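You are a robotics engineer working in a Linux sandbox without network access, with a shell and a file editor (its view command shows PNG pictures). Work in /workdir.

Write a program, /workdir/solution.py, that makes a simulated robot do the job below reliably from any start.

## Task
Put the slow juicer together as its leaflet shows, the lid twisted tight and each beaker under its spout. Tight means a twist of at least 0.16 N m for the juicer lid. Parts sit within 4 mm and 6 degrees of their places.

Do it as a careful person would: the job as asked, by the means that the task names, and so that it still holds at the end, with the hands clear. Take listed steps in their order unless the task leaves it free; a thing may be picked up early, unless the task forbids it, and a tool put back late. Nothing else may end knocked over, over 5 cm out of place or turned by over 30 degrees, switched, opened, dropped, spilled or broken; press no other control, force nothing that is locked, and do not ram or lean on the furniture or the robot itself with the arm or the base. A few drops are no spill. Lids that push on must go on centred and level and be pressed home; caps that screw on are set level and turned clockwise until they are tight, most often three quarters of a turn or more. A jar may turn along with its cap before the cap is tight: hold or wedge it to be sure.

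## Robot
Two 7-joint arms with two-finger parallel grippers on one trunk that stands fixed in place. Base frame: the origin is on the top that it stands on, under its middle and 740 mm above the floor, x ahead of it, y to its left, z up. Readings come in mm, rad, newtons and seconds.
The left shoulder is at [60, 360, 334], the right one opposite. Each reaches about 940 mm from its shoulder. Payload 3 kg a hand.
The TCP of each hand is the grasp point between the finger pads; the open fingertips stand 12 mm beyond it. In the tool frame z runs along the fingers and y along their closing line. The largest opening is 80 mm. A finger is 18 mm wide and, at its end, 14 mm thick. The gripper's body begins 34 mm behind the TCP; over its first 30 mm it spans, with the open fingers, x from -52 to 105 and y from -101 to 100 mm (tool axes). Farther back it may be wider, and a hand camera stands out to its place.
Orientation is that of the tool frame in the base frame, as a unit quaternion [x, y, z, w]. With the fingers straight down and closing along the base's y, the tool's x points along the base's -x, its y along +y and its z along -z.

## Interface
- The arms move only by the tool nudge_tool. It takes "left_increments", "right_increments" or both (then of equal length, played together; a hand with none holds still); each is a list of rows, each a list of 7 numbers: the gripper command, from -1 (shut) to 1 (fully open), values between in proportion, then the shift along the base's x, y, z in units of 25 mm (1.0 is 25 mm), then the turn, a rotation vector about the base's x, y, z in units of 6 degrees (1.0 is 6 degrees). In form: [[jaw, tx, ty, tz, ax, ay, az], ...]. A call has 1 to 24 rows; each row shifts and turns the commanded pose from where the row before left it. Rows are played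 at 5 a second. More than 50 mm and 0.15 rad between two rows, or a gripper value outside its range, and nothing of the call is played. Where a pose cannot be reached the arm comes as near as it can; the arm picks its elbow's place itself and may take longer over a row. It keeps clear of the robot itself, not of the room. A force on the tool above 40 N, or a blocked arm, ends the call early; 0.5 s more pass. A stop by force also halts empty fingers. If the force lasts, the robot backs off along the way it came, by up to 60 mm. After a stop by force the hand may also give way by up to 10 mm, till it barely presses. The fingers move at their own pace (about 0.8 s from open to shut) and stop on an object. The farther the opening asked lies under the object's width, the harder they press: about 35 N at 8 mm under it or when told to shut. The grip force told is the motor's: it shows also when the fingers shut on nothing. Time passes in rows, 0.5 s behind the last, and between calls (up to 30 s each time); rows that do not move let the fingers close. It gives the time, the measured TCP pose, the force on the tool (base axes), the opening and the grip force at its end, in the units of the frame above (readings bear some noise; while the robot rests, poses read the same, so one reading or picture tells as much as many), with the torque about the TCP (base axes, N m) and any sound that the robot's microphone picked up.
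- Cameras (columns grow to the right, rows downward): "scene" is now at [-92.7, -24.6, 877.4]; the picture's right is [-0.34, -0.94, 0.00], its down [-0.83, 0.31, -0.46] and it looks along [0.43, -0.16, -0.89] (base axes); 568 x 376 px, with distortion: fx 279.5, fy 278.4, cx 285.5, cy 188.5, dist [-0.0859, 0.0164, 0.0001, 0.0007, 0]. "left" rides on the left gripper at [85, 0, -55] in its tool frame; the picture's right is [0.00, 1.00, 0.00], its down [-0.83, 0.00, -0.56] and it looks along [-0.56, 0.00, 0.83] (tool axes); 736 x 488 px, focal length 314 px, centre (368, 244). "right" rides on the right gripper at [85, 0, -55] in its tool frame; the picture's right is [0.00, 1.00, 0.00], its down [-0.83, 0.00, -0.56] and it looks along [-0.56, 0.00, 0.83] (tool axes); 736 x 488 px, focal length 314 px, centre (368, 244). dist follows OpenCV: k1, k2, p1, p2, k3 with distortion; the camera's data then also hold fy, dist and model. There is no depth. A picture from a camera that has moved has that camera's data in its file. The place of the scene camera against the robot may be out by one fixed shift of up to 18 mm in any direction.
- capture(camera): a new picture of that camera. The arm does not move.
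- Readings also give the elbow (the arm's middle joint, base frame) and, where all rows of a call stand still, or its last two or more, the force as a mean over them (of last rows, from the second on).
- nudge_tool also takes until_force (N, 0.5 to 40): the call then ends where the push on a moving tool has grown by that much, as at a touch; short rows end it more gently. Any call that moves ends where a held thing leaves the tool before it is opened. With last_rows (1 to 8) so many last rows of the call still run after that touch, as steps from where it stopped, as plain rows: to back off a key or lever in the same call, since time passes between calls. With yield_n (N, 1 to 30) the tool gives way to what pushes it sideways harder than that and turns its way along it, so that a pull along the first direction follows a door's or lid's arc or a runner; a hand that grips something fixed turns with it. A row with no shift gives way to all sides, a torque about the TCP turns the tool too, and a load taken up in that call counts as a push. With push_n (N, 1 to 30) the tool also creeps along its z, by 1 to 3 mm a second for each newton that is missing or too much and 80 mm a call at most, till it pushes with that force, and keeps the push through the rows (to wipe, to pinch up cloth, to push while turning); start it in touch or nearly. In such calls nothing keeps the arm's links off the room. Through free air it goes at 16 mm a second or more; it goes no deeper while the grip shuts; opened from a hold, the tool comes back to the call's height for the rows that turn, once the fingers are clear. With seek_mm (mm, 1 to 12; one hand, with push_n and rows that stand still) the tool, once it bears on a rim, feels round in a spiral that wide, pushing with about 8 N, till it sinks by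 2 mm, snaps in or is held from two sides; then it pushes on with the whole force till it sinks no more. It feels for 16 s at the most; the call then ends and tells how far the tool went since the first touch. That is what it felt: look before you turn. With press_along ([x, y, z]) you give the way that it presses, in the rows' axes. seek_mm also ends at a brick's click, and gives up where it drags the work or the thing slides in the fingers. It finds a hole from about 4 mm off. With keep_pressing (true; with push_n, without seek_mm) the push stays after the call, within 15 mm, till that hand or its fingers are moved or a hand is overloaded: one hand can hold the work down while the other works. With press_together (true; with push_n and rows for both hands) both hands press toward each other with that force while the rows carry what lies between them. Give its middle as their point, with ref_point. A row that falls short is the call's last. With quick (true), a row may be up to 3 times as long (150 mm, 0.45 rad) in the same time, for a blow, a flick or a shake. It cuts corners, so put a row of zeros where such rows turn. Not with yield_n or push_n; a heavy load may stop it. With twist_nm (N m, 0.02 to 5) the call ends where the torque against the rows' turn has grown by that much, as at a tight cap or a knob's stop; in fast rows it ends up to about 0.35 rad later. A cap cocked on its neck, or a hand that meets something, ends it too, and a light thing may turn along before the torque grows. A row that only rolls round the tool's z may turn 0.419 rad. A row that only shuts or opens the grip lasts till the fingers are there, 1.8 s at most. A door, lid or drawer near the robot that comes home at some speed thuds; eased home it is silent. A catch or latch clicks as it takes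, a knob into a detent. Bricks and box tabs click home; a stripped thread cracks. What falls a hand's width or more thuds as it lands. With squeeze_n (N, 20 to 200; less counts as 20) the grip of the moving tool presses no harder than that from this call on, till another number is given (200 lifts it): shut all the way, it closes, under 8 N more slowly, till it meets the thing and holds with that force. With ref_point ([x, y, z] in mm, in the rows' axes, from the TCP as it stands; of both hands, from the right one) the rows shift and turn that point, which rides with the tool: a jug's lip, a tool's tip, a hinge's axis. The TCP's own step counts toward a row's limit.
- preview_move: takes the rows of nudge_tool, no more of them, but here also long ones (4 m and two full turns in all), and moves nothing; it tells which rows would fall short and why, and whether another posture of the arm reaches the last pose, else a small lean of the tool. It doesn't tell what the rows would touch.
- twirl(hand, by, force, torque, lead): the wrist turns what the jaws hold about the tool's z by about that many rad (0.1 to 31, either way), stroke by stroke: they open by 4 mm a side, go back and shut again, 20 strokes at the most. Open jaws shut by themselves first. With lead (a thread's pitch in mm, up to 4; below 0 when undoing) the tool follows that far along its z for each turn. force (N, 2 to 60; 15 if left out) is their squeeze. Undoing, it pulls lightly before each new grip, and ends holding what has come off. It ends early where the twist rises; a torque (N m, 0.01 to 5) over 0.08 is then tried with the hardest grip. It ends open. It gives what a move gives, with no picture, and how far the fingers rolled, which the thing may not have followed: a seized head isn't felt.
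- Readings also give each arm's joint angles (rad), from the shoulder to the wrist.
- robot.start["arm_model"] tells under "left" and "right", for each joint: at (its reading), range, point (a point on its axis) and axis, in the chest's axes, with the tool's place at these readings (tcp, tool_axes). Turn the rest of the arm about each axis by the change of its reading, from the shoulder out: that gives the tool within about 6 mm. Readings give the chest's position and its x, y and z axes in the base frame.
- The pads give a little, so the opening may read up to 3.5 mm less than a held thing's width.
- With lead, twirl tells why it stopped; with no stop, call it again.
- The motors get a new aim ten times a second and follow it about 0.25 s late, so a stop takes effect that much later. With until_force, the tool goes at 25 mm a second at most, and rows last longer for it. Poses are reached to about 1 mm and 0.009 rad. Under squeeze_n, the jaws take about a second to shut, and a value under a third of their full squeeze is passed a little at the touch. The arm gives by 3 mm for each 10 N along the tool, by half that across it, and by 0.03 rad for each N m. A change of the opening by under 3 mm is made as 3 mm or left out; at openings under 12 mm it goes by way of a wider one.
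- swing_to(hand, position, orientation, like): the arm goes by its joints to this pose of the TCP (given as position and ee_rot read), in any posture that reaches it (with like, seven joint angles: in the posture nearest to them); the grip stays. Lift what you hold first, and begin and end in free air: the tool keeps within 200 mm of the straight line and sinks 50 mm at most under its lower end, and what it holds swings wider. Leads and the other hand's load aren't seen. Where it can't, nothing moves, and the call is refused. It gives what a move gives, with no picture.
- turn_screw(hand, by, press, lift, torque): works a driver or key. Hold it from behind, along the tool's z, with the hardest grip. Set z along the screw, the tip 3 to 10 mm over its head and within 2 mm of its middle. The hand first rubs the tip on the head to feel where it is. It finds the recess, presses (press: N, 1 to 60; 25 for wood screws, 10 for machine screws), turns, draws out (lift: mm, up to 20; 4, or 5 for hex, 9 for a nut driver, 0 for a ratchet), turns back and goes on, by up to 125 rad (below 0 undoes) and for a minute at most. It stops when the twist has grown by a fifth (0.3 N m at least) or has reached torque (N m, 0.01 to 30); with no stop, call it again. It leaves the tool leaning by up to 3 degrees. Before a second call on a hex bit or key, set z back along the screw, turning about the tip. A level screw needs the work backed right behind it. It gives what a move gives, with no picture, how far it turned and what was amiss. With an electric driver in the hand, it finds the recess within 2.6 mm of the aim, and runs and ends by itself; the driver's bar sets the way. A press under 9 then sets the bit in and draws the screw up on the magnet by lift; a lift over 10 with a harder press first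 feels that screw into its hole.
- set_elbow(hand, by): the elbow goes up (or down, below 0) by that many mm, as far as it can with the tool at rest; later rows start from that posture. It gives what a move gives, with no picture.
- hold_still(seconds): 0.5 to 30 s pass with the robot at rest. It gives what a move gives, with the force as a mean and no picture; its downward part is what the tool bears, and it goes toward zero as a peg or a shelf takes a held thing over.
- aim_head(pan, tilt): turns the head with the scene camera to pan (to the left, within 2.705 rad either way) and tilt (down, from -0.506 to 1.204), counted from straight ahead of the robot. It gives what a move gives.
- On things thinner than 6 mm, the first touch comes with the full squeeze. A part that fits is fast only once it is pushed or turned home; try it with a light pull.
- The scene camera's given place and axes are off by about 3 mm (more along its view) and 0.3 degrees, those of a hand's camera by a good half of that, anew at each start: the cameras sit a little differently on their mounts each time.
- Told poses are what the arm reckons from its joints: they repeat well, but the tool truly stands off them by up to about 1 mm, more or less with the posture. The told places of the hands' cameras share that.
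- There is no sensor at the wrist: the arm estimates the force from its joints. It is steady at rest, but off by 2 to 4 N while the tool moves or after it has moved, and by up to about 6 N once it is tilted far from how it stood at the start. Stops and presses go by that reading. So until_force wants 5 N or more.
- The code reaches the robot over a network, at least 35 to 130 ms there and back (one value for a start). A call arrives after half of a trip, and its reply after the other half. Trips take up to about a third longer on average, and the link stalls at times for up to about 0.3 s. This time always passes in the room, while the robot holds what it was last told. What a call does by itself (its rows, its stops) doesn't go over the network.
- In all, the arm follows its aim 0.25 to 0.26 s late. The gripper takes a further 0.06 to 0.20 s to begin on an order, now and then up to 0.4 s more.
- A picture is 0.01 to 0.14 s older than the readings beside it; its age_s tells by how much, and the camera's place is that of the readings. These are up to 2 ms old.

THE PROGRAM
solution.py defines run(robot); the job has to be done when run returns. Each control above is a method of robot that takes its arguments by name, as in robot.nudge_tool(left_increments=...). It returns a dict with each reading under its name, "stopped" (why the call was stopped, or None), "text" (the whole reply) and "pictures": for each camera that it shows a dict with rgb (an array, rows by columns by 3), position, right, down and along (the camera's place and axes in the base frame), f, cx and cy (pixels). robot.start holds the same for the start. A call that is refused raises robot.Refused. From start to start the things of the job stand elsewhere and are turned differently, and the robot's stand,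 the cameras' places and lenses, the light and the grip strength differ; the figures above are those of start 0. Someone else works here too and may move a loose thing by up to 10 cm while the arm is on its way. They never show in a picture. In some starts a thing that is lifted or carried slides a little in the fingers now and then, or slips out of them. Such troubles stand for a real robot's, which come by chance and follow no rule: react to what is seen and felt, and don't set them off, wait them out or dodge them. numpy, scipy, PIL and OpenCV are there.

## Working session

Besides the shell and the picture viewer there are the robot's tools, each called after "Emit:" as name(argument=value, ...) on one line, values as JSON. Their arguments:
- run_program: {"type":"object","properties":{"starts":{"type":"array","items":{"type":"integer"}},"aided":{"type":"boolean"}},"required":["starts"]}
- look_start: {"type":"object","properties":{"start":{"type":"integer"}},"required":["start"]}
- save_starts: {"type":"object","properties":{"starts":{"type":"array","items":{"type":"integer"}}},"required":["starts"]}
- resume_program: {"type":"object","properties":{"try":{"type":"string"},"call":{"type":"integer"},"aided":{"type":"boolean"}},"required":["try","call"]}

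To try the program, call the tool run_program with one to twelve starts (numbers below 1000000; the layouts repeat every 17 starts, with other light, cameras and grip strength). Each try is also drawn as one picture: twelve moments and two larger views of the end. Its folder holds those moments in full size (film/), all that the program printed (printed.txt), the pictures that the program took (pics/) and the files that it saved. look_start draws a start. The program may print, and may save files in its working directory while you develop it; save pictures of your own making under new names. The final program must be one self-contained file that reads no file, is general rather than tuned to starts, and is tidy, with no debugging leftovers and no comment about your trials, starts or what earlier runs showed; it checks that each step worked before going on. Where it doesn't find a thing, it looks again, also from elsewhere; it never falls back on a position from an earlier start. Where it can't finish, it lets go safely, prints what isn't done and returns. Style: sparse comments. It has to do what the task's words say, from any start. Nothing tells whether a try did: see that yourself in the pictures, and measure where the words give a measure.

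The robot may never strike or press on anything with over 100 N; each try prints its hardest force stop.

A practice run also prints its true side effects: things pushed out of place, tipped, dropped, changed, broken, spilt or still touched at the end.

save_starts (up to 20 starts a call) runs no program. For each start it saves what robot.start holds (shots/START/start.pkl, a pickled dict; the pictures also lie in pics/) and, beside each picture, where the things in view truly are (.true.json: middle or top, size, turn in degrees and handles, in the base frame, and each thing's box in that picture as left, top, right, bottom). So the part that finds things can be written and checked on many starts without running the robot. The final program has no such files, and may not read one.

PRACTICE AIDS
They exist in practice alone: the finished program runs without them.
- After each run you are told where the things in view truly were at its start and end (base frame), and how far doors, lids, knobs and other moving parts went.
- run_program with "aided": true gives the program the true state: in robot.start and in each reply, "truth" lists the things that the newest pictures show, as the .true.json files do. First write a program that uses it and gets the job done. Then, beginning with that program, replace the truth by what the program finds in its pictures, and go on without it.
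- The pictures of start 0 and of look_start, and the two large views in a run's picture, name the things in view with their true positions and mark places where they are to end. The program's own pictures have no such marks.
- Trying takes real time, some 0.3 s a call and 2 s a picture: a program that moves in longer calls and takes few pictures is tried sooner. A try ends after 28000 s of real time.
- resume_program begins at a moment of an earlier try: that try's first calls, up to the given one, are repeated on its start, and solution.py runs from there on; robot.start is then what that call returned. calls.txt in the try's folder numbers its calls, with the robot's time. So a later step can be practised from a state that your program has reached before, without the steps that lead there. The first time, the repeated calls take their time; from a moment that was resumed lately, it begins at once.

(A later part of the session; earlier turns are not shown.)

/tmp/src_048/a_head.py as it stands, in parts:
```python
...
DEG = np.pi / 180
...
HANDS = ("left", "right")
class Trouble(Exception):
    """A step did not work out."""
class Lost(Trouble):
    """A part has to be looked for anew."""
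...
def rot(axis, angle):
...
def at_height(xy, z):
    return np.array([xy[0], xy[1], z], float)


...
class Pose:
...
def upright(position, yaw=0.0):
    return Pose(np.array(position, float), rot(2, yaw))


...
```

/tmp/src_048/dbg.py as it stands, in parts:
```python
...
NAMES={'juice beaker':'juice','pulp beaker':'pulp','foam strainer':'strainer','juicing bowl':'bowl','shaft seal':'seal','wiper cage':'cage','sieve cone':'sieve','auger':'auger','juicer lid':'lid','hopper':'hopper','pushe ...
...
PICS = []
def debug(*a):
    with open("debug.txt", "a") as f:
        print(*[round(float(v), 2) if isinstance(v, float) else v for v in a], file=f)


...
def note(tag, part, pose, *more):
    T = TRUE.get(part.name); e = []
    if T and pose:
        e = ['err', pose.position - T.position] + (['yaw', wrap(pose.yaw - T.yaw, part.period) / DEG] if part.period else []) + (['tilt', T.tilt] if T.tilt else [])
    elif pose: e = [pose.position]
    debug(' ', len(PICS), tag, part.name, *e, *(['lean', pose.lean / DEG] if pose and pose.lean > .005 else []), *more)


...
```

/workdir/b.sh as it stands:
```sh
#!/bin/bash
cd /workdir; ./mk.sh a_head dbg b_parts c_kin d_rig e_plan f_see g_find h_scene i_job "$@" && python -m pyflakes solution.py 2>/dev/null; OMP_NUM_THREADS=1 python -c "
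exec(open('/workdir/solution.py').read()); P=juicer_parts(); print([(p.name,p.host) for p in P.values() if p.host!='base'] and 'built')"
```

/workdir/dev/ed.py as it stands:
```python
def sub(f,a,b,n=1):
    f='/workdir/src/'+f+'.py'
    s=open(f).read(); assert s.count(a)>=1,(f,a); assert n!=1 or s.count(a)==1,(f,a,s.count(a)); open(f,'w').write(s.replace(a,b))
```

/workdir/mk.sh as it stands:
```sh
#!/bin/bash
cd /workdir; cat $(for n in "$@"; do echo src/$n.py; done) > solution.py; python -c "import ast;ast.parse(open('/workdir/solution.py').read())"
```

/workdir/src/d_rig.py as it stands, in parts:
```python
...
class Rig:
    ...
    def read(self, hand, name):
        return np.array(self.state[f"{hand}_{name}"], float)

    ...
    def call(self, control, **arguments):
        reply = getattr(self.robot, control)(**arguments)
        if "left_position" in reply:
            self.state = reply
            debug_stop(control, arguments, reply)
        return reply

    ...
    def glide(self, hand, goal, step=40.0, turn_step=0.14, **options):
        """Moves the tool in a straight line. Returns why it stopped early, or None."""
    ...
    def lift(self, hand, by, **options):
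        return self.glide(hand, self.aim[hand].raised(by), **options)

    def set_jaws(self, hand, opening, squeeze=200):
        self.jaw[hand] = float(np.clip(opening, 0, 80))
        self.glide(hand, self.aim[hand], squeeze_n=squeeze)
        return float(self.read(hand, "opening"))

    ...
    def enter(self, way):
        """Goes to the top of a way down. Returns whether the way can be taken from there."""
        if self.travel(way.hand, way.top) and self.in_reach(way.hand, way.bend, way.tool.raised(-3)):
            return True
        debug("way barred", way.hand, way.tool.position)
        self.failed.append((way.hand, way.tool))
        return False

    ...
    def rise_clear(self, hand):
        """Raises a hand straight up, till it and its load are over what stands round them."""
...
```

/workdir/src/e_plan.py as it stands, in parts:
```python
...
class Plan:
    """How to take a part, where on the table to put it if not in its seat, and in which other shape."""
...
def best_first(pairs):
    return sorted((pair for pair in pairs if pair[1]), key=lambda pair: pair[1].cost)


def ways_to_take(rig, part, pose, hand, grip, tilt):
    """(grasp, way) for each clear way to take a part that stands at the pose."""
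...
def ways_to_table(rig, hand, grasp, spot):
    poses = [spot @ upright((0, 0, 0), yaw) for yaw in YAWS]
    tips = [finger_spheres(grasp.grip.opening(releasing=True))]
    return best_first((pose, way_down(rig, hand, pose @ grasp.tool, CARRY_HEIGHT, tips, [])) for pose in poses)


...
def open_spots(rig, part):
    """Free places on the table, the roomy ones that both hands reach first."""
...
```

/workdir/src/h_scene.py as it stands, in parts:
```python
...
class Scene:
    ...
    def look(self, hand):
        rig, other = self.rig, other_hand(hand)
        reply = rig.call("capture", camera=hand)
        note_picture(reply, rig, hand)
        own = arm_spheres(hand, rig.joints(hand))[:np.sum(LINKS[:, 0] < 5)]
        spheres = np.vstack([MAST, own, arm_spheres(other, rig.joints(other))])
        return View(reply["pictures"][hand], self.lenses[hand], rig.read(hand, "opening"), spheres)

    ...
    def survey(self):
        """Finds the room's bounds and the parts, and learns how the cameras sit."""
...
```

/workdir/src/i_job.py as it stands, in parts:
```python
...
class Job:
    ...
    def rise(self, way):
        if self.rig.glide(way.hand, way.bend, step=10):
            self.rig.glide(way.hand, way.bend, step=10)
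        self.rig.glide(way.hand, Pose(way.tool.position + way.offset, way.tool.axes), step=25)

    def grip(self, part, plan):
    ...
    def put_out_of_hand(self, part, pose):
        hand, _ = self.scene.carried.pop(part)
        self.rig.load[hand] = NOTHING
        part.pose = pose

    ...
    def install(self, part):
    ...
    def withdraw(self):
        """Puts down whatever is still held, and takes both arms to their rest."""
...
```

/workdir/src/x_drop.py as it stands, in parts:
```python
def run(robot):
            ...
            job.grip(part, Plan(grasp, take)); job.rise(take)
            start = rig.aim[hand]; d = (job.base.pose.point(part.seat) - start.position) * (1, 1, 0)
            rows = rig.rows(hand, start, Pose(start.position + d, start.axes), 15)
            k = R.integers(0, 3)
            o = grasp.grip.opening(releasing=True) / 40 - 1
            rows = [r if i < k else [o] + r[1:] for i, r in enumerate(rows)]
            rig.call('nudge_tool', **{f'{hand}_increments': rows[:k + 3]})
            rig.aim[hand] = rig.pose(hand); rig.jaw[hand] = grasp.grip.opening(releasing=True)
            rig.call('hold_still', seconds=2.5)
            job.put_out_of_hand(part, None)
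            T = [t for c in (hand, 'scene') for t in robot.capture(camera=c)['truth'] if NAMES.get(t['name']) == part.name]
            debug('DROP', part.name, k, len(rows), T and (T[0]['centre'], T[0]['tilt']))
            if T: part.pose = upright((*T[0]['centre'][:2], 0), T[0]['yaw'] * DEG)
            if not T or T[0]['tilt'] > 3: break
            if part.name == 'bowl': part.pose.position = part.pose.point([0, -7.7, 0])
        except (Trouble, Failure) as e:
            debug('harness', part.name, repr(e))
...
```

Emit:
run_program(starts=[0,5,9,12], aided=true)

```text
start 0: the program ran to its end; ended at 211 s after 127 calls; force stops 0; side effects: jc hopper is still touched; picture: runs/056_start0/film.png
truly, at the start (base frame, mm): juicer base middle [359.0, -185.0, 67.0], turned -90.0 degrees; juice beaker middle [476.0, 270.0, 38.0], turned -67.0 degrees; foam strainer middle [169.0, 264.0, 12.0], turned -3.0 degrees; pulp beaker middle [323.0, 280.0, 40.0], turned 107.0 degrees; shaft seal middle [107.0, -72.0, 5.0], turned 42.0 degrees; wiper cage middle [210.0, 137.0, 29.0], turned -166.0 degrees; sieve cone middle [165.0, -249.0, 35.0], turned -173.0 degrees; juicing bowl middle [383.0, 113.0, 25.0], turned -85.0 degrees; hopper middle [607.0, -465.0, 18.0], turned 50.0 degrees; juicer lid middle [437.0, -428.0, 46.0], turned 122.0 degrees; juicer leaflet middle [636.0, 85.0, 133.0], turned -90.0 degrees
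truly, at the end (base frame, mm): juicer base middle [359.0, -185.0, 67.0], turned -90.0 degrees; juice beaker middle [476.0, 270.0, 38.0], turned -67.0 degrees; pulp beaker middle [323.0, 280.0, 40.0], turned 107.0 degrees; shaft seal middle [107.0, -72.0, 5.0], turned 42.0 degrees; pusher middle [299.0, -714.0, 41.0], turned -171.0 degrees; sieve cone middle [190.0, -202.0, 35.0], turned -144.0 degrees; auger middle [106.0, -511.0, 37.0], turned 147.0 degrees; juicing bowl middle [383.0, 113.0, 25.0], turned -85.0 degrees; hopper middle [220.0, 25.0, 165.0], turned -164.0 degrees; juicer lid middle [437.0, -428.0, 46.0], turned 122.0 degrees; juicer leaflet middle [636.0, 85.0, 133.0], turned -90.0 degrees
strainer: toppled by the harness
sieve: toppled by the harness
hopper: toppled by the harness

start 5: the program ran to its end; ended at 243 s after 144 calls; force stops 0; side effects: none; picture: runs/056_start5/film.png
truly, at the start (base frame, mm): juicer base middle [209.0, 66.0, 67.0], turned 92.0 degrees; juice beaker middle [445.0, 549.0, 38.0], turned 173.0 degrees; foam strainer middle [443.0, 188.0, 12.0], turned 83.0 degrees; pulp beaker middle [256.0, 574.0, 40.0], turned 10.0 degrees; shaft seal middle [527.0, -16.0, 5.0], turned 169.0 degrees; wiper cage middle [220.0, 322.0, 29.0], turned -96.0 degrees; pusher middle [518.0, -246.0, 41.0], turned -9.0 degrees; sieve cone middle [334.0, -194.0, 35.0], turned -108.0 degrees; auger middle [625.0, 29.0, 37.0], turned 108.0 degrees; juicing bowl middle [432.0, 367.0, 25.0], turned -86.0 degrees; hopper middle [356.0, -384.0, 18.0], turned -98.0 degrees; juicer lid middle [402.0, 54.0, 46.0], turned -170.0 degrees; juicer leaflet middle [624.0, 312.0, 133.0], turned -90.0 degrees
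truly, at the end (base frame, mm): juicer base middle [209.0, 66.0, 67.0], turned 92.0 degrees; juice beaker middle [445.0, 549.0, 38.0], turned 173.0 degrees; foam strainer middle [512.0, -69.0, 12.0], turned 25.0 degrees; pulp beaker middle [256.0, 574.0, 40.0], turned 10.0 degrees; shaft seal middle [527.0, -16.0, 5.0], turned 169.0 degrees; wiper cage middle [220.0, 322.0, 29.0], turned -96.0 degrees; pusher middle [518.0, -246.0, 41.0], turned -9.0 degrees; sieve cone middle [427.0, -244.0, 39.0], turned -147.0 degrees; auger middle [625.0, 29.0, 37.0], turned 108.0 degrees; juicing bowl middle [432.0, 367.0, 25.0], turned -86.0 degrees; hopper middle [582.0, -99.0, 18.0], turned -6.0 degrees; juicer lid middle [402.0, 54.0, 46.0], turned -170.0 degrees; juicer leaflet middle [624.0, 312.0, 133.0], turned -90.0 degrees
strainer: toppled by the harness
sieve: toppled by the harness
hopper: toppled by the harness

start 9: the program ran to its end; ended at 259 s after 162 calls; force stops 0; side effects: jc hopper is still touched; picture: runs/056_start9/film.png
truly, at the start (base frame, mm): juicer base middle [372.0, 15.0, 67.0], turned -90.0 degrees; juice beaker middle [453.0, 451.0, 38.0], turned -166.0 degrees; foam strainer middle [252.0, 244.0, 12.0], turned -64.0 degrees; pulp beaker middle [298.0, 500.0, 40.0], turned 53.0 degrees; shaft seal middle [191.0, 65.0, 5.0], turned 130.0 degrees; wiper cage middle [285.0, 364.0, 29.0], turned -80.0 degrees; pusher middle [334.0, -416.0, 41.0], turned 32.0 degrees; sieve cone middle [175.0, -60.0, 35.0], turned -168.0 degrees; auger middle [183.0, -276.0, 37.0], turned 20.0 degrees; juicing bowl middle [457.0, 280.0, 25.0], turned -90.0 degrees; hopper middle [277.0, -259.0, 18.0], turned 2.0 degrees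; juicer lid middle [600.0, -23.0, 46.0], turned 73.0 degrees; juicer leaflet middle [636.0, 285.0, 133.0], turned -90.0 degrees
truly, at the end (base frame, mm): juicer base middle [372.0, 15.0, 67.0], turned -90.0 degrees; juice beaker middle [453.0, 451.0, 38.0], turned -166.0 degrees; foam strainer middle [386.0, -203.0, 12.0], turned 141.0 degrees; pulp beaker middle [298.0, 500.0, 40.0], turned 53.0 degrees; shaft seal middle [191.0, 65.0, 5.0], turned 130.0 degrees; wiper cage middle [285.0, 364.0, 29.0], turned -80.0 degrees; pusher middle [334.0, -416.0, 41.0], turned 32.0 degrees; sieve cone middle [592.0, -246.0, 39.0], turned -23.0 degrees; auger middle [183.0, -276.0, 37.0], turned 20.0 degrees; juicing bowl middle [457.0, 280.0, 25.0], turned -90.0 degrees; hopper middle [504.0, -183.0, 254.0], turned -51.0 degrees; juicer lid middle [600.0, -23.0, 46.0], turned 73.0 degrees
strainer: toppled by the harness
sieve: toppled by the harness
hopper: toppled by the harness

start 12: the program ran to its end; ended at 259 s after 171 calls; force stops 2, the hardest at 43 N; side effects: none; picture: runs/056_start12/film.png
truly, at the start (base frame, mm): juicer base middle [381.0, -190.0, 67.0], turned -97.0 degrees; juice beaker middle [429.0, 297.0, 38.0], turned -62.0 degrees; foam strainer middle [112.0, 210.0, 12.0], turned -1.0 degrees; pulp beaker middle [317.0, 355.0, 40.0], turned -62.0 degrees; shaft seal middle [217.0, -44.0, 5.0], turned 10.0 degrees; wiper cage middle [293.0, 119.0, 29.0], turned -88.0 degrees; pusher middle [256.0, -580.0, 41.0], turned 94.0 degrees; sieve cone middle [164.0, -213.0, 35.0], turned -53.0 degrees; auger middle [275.0, -476.0, 37.0], turned 105.0 degrees; juicing bowl middle [437.0, 113.0, 25.0], turned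 -92.0 degrees; hopper middle [551.0, -589.0, 18.0], turned 156.0 degrees; juicer lid middle [409.0, -439.0, 46.0], turned 162.0 degrees; juicer leaflet middle [626.0, 76.0, 133.0], turned -88.0 degrees
truly, at the end (base frame, mm): juicer base middle [381.0, -190.0, 67.0], turned -97.0 degrees; juice beaker middle [429.0, 297.0, 38.0], turned -62.0 degrees; foam strainer middle [321.0, -51.0, 12.0], turned 83.0 degrees; pulp beaker middle [317.0, 355.0, 40.0], turned -62.0 degrees; shaft seal middle [217.0, -44.0, 5.0], turned 10.0 degrees; wiper cage middle [294.0, 122.0, 29.0], turned -88.0 degrees; sieve cone middle [176.0, -142.0, 35.0], turned 28.0 degrees; auger middle [275.0, -476.0, 37.0], turned 105.0 degrees; juicing bowl middle [437.0, 113.0, 25.0], turned -92.0 degrees; hopper middle [660.0, -359.0, 18.0], turned -149.0 degrees; juicer lid middle [409.0, -439.0, 46.0], turned 162.0 degrees; juicer leaflet middle [625.0, 78.0, 133.0], turned -88.0 degrees
strainer: toppled by the harness
sieve: toppled by the harness
hopper: toppled by the harness
```

```bash
cd /workdir && for s in 0 5 9 12; do echo == $s; grep -v "survey\|spot base\|calibr" runs/056_start$s/debug.txt | cut -c1-170 | grep -v " spot \| stands "; done
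```

```text
== 0
harness strainer IndexError('list index out of range')
TROUBLE strainer toppled by the harness
RECOVERED strainer 104.7
closed inside 53.5 53.8 0.1
TOPPLED sieve 21 60 False [([190.0, -202.0, 35.0], 0)]
TROUBLE sieve toppled by the harness
RECOVERED sieve 146.9
closed inside 8.8 8.7 0.2
TOPPLED hopper 24 75 False [([220.0, 25.0, 165.0], 82)]
TROUBLE hopper toppled by the harness
RECOVERED hopper 210.7
== 5
closed across 58.8 58.5 25.0
STOP nudge_tool {'until_force': 10} [[-1.0, 0.0, 0.0, -0.10133333685592069, 0.903525331485014, -0.9035253315472743, 3.2262941520371954e-09]] stopped in row 15 (left hand)
STOP nudge_tool {'until_force': 6} [[-1.0, 0.0, 0.0, -0.32, 0.0, 0.0, 0.0]] stopped in row 3 (left hand): the arm was blocked (hand on something outside); the commanded p
TOPPLED strainer 21 115 False [([512.0, -69.0, 12.0], 0)]
TROUBLE strainer toppled by the harness
RECOVERED strainer 142.7
closed inside 53.5 54.0 0.1
TOPPLED sieve 24 60 False [([427.0, -244.0, 39.0], 77)]
TROUBLE sieve toppled by the harness
RECOVERED sieve 194.2
closed inside 8.8 9.5 0.0
TOPPLED hopper 27 75 False [([582.0, -99.0, 18.0], 0)]
TROUBLE hopper toppled by the harness
RECOVERED hopper 243.1
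== 9
closed across 58.8 59.0 26.2
STOP nudge_tool {'until_force': 10} [[-1.0, 0.0, 0.0, -0.1064546199122711, -0.9035253316396703, -0.9035253313926171, -2.3900898899454368e-09]] stopped in row 15 (right ha
STOP nudge_tool {'until_force': 6} [[-1.0, 0.0, 0.0, -0.32, 0.0, 0.0, 0.0]] stopped in row 4 (right hand): the arm was blocked (hand on something outside); the commanded 
TOPPLED strainer 21 115 False [([386.0, -203.0, 12.0], 180)]
TROUBLE strainer toppled by the harness
RECOVERED strainer 151.0
closed inside 53.5 54.1 0.0
TOPPLED sieve 24 100 False [([583.0, -235.0, 39.0], 77)]
TROUBLE sieve toppled by the harness
RECOVERED sieve 212.8
closed inside 8.8 8.6 0.0
TOPPLED hopper 27 75 False [([504.0, -183.0, 254.0], 75)]
TROUBLE hopper toppled by the harness
RECOVERED hopper 258.8
== 12
closed across 58.8 57.4 22.2
TOPPLED strainer 21 115 False [([321.0, -51.0, 12.0], 0)]
TROUBLE strainer toppled by the harness
RECOVERED strainer 143.2
MOVED sieve [ 164.2 -213.3   -0. ] [ 224.3 -284.5    0. ] 0.56
closed inside 53.5 54.0 0.0
TOPPLED sieve 26 60 False [([176.0, -142.0, 35.0], 0)]
TROUBLE sieve toppled by the harness
RECOVERED sieve 213.5
closed inside 8.8 8.6 0.0
STOP nudge_tool {'until_force': 10} [[-0.5549999999999999, 0.0, 0.0, -0.08533333434770618, -1.1065880159486632, 0.6388888888856312, -1.9005641927735425e-09]] stopped in r
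STOP nudge_tool {} [[-1.0, 0.2867361996948557, 0.48667116880518224, 1.4251869638078085, 0.0, 0.0, 0.0]] stopped in row 2 (right hand): the force on the tool passed its li
TOPPLED hopper 29 115 False [([660.0, -359.0, 18.0], 0)]
TROUBLE hopper toppled by the harness
RECOVERED hopper 258.7
```

```bash
cd /workdir && python - <<'E'
exec(open('/workdir/dev/ed.py').read())
sub('h_scene', 'reply = rig.call("capture", camera=hand)', 'reply = rig.robot.capture(camera=hand)')
E
cat > src/x_topple.py <<'E'


def topple(job, part, R):
    rig, scene = job.rig, job.scene
    for _ in range(3):
        takes = best_first(p for g in part.grips for tilt in (-15, 0) for hand in HANDS for p in ways_to_take(rig, part, part.pose, hand, g, tilt * DEG)[:1])
        takes = [t for t in takes if t[0].grip is part.grips[0]] or takes
        grasp, take = takes[0]
        try:
            job.grip(part, Plan(grasp, take)); break
        except Trouble:
            pass
    job.rise(take)
    hand = take.hand
    spots = open_spots(rig, part)[:8]
    for spot in spots[R.integers(2):] + spots:
        ways = ways_to_table(rig, hand, grasp, Pose(spot))
        if ways: break
    there, way = ways[R.integers(len(ways)) // 2]
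    rig.enter(way)
    tool = rig.aim[hand]
    angle = {'strainer': R.choice([70, 85]), 'hopper': R.choice([35, 45, 55]), 'sieve': R.choice([45, 55])}.get(part.name, 70)
    rig.glide(hand, Pose(at_height(tool.position, R.uniform(110, 190) if part.name in ('strainer', 'hopper', 'sieve') else 90), tool.axes @ rot(1, angle * DEG)), until_force=10)
    rig.set_jaws(hand, 0 if grasp.grip.kind == 'inside' else 80)
    rig.glide(hand, Pose(rig.aim[hand].position, tool.axes))
    rig.call('hold_still', seconds=1.5)
    job.put_out_of_hand(part, upright(spot))
    rig.lift(hand, 100)
    T = [t for c in (hand, 'scene') for t in rig.robot.capture(camera=c)['truth'] if NAMES.get(t['name']) == part.name]
    debug('TOPPLED', part.name, len(PICS), angle, [(t['centre'], t['tilt']) for t in T[:1]])
    if T and T[0]['tilt'] < 20:
        part.pose = upright((*T[0]['centre'][:2], 0))
        return False
    return True


_move = Job.move
DONE = set()
WANT = ('strainer', 'sieve', 'hopper')


class Done(Exception):
    pass


def move(job, part, tolerance):
    if part.name in WANT and part.name not in DONE:
        DONE.add(part.name)
        try:
            any(topple(job, part, np.random.default_rng(int(job.rig.state['time'] * 10))) for _ in range(4))
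        except Exception as e:
            debug('harness', part.name, repr(e))
        if part not in job.scene.carried:
            raise Lost('toppled by the harness')
        raise Trouble('harness')
    if not part.lying:
        raise Done
    return _move(job, part, tolerance)


Job.move = move


def run(robot):
    job = Job(robot)
    job.scene.survey()
    for name in WANT:
        part = job.parts[name]
        part.host = 'base'
        for shape in job.scene.shapes[part]: shape.host = 'base'
        try:
            job.install(part)
        except Done:
            note('RECOVERED', part, part.pose, job.rig.state['time'])
        except (Failure, Trouble) as e:
            debug('FAILED', name, e)
            for hand in HANDS: job.rig.rise_clear(hand)
    job.withdraw()
E
./b.sh x_topple
```

```text
built
```

Emit:
run_program(starts=[0,5,9,12], aided=true)

```text
start 0: the program ran to its end; ended at 676 s after 431 calls; force stops 0; side effects: none; picture: runs/057_start0/film.png
truly, at the start (base frame, mm): juicer base middle [359.0, -185.0, 67.0], turned -90.0 degrees; juice beaker middle [476.0, 270.0, 38.0], turned -67.0 degrees; foam strainer middle [169.0, 264.0, 12.0], turned -3.0 degrees; pulp beaker middle [323.0, 280.0, 40.0], turned 107.0 degrees; shaft seal middle [107.0, -72.0, 5.0], turned 42.0 degrees; wiper cage middle [210.0, 137.0, 29.0], turned -166.0 degrees; sieve cone middle [165.0, -249.0, 35.0], turned -173.0 degrees; juicing bowl middle [383.0, 113.0, 25.0], turned -85.0 degrees; hopper middle [607.0, -465.0, 18.0], turned 50.0 degrees; juicer lid middle [437.0, -428.0, 46.0], turned 122.0 degrees; juicer leaflet middle [636.0, 85.0, 133.0], turned -90.0 degrees
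truly, at the end (base frame, mm): juicer base middle [359.0, -185.0, 67.0], turned -90.0 degrees; juice beaker middle [476.0, 270.0, 38.0], turned -67.0 degrees; foam strainer middle [688.0, -215.0, 12.0], turned 50.0 degrees; pulp beaker middle [323.0, 280.0, 40.0], turned 107.0 degrees; shaft seal middle [107.0, -72.0, 5.0], turned 42.0 degrees; wiper cage middle [237.0, 74.0, 29.0], turned -163.0 degrees; pusher middle [299.0, -714.0, 41.0], turned -171.0 degrees; sieve cone middle [539.0, -253.0, 35.0], turned -27.0 degrees; auger middle [106.0, -511.0, 37.0], turned 147.0 degrees; juicing bowl middle [383.0, 113.0, 25.0], turned -85.0 degrees; hopper middle [116.0, 58.0, 18.0], turned -48.0 degrees; juicer lid middle [437.0, -428.0, 46.0], turned 122.0 degrees
strainer: toppled by the harness
strainer: no grip on it is clear
strainer: no grip on it is clear
strainer: no grip on it is clear
strainer: no grip on it is clear
strainer: no grip on it is clear
strainer: no grip on it is clear
sieve: toppled by the harness
hopper: toppled by the harness

start 5: the program ran to its end; ended at 838 s after 521 calls; force stops 0; side effects: none; picture: runs/057_start5/film.png
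truly, at the start (base frame, mm): juicer base middle [209.0, 66.0, 67.0], turned 92.0 degrees; juice beaker middle [445.0, 549.0, 38.0], turned 173.0 degrees; foam strainer middle [443.0, 188.0, 12.0], turned 83.0 degrees; pulp beaker middle [256.0, 574.0, 40.0], turned 10.0 degrees; shaft seal middle [527.0, -16.0, 5.0], turned 169.0 degrees; wiper cage middle [220.0, 322.0, 29.0], turned -96.0 degrees; pusher middle [518.0, -246.0, 41.0], turned -9.0 degrees; sieve cone middle [334.0, -194.0, 35.0], turned -108.0 degrees; auger middle [625.0, 29.0, 37.0], turned 108.0 degrees; juicing bowl middle [432.0, 367.0, 25.0], turned -86.0 degrees; hopper middle [356.0, -384.0, 18.0], turned -98.0 degrees; juicer lid middle [402.0, 54.0, 46.0], turned -170.0 degrees; juicer leaflet middle [624.0, 312.0, 133.0], turned -90.0 degrees
truly, at the end (base frame, mm): juicer base middle [209.0, 66.0, 67.0], turned 92.0 degrees; juice beaker middle [445.0, 549.0, 38.0], turned 173.0 degrees; foam strainer middle [590.0, -116.0, 12.0], turned 23.0 degrees; pulp beaker middle [256.0, 574.0, 40.0], turned 10.0 degrees; shaft seal middle [527.0, -16.0, 5.0], turned 169.0 degrees; wiper cage middle [220.0, 322.0, 29.0], turned -96.0 degrees; pusher middle [518.0, -246.0, 41.0], turned -9.0 degrees; sieve cone middle [389.0, -127.0, 39.0], turned -56.0 degrees; auger middle [625.0, 29.0, 37.0], turned 108.0 degrees; juicing bowl middle [432.0, 367.0, 25.0], turned -86.0 degrees; hopper middle [213.0, -219.0, 18.0], turned 7.0 degrees; juicer lid middle [402.0, 54.0, 46.0], turned -170.0 degrees
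strainer: toppled by the harness
sieve: toppled by the harness
hopper: toppled by the harness

start 9: the program ran to its end; ended at 820 s after 536 calls; force stops 0; side effects: none; picture: runs/057_start9/film.png
truly, at the start (base frame, mm): juicer base middle [372.0, 15.0, 67.0], turned -90.0 degrees; juice beaker middle [453.0, 451.0, 38.0], turned -166.0 degrees; foam strainer middle [252.0, 244.0, 12.0], turned -64.0 degrees; pulp beaker middle [298.0, 500.0, 40.0], turned 53.0 degrees; shaft seal middle [191.0, 65.0, 5.0], turned 130.0 degrees; wiper cage middle [285.0, 364.0, 29.0], turned -80.0 degrees; pusher middle [334.0, -416.0, 41.0], turned 32.0 degrees; sieve cone middle [175.0, -60.0, 35.0], turned -168.0 degrees; auger middle [183.0, -276.0, 37.0], turned 20.0 degrees; juicing bowl middle [457.0, 280.0, 25.0], turned -90.0 degrees; hopper middle [277.0, -259.0, 18.0], turned 2.0 degrees; juicer lid middle [600.0, -23.0, 46.0], turned 73.0 degrees; juicer leaflet middle [636.0, 285.0, 133.0], turned -90.0 degrees
truly, at the end (base frame, mm): juicer base middle [372.0, 15.0, 67.0], turned -90.0 degrees; juice beaker middle [453.0, 451.0, 38.0], turned -166.0 degrees; foam strainer middle [508.0, -193.0, 12.0], turned -151.0 degrees; pulp beaker middle [298.0, 500.0, 40.0], turned 53.0 degrees; shaft seal middle [191.0, 65.0, 5.0], turned 130.0 degrees; wiper cage middle [285.0, 364.0, 29.0], turned -80.0 degrees; pusher middle [334.0, -416.0, 41.0], turned 32.0 degrees; sieve cone middle [46.0, -114.0, 39.0], turned 112.0 degrees; auger middle [183.0, -277.0, 37.0], turned 22.0 degrees; juicing bowl middle [457.0, 280.0, 25.0], turned -90.0 degrees; hopper middle [228.0, -105.0, 18.0], turned 17.0 degrees; juicer lid middle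 [600.0, -23.0, 46.0], turned 73.0 degrees
strainer: toppled by the harness
sieve: toppled by the harness
sieve: the arm found no way to it
sieve: the arm found no way to it
sieve: the arm found no way to it
sieve: the arm found no way to it
sieve: the arm found no way to it
sieve: the arm found no way to it
sieve: the arm found no way to it
sieve: the arm found no way to it
sieve: the arm found no way to it
sieve: the arm found no way to it
sieve: the arm found no way to it
sieve: the arm found no way to it
hopper: toppled by the harness

start 12: the program ran to its end; ended at 932 s after 647 calls; force stops 0; side effects: jc sieve was dropped, not set down; picture: runs/057_start12/film.png
truly, at the start (base frame, mm): juicer base middle [381.0, -190.0, 67.0], turned -97.0 degrees; juice beaker middle [429.0, 297.0, 38.0], turned -62.0 degrees; foam strainer middle [112.0, 210.0, 12.0], turned -1.0 degrees; pulp beaker middle [317.0, 355.0, 40.0], turned -62.0 degrees; shaft seal middle [217.0, -44.0, 5.0], turned 10.0 degrees; wiper cage middle [293.0, 119.0, 29.0], turned -88.0 degrees; pusher middle [256.0, -580.0, 41.0], turned 94.0 degrees; sieve cone middle [164.0, -213.0, 35.0], turned -53.0 degrees; auger middle [275.0, -476.0, 37.0], turned 105.0 degrees; juicing bowl middle [437.0, 113.0, 25.0], turned -92.0 degrees; hopper middle [551.0, -589.0, 18.0], turned 156.0 degrees; juicer lid middle [409.0, -439.0, 46.0], turned 162.0 degrees; juicer leaflet middle [626.0, 76.0, 133.0], turned -88.0 degrees
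truly, at the end (base frame, mm): juicer base middle [381.0, -190.0, 67.0], turned -97.0 degrees; juice beaker middle [429.0, 297.0, 38.0], turned -62.0 degrees; foam strainer middle [569.0, -282.0, 12.0], turned -109.0 degrees; pulp beaker middle [317.0, 355.0, 40.0], turned -62.0 degrees; shaft seal middle [217.0, -44.0, 5.0], turned 10.0 degrees; wiper cage middle [296.0, 116.0, 29.0], turned -93.0 degrees; pusher middle [256.0, -580.0, 41.0], turned 94.0 degrees; sieve cone middle [178.0, -198.0, 35.0], turned 161.0 degrees; auger middle [275.0, -476.0, 37.0], turned 105.0 degrees; juicing bowl middle [437.0, 113.0, 25.0], turned -92.0 degrees; hopper middle [179.0, 253.0, 18.0], turned 62.0 degrees; juicer lid middle [408.0, -439.0, 46.0], turned 162.0 degrees
strainer: toppled by the harness
sieve: toppled by the harness
hopper: toppled by the harness
```

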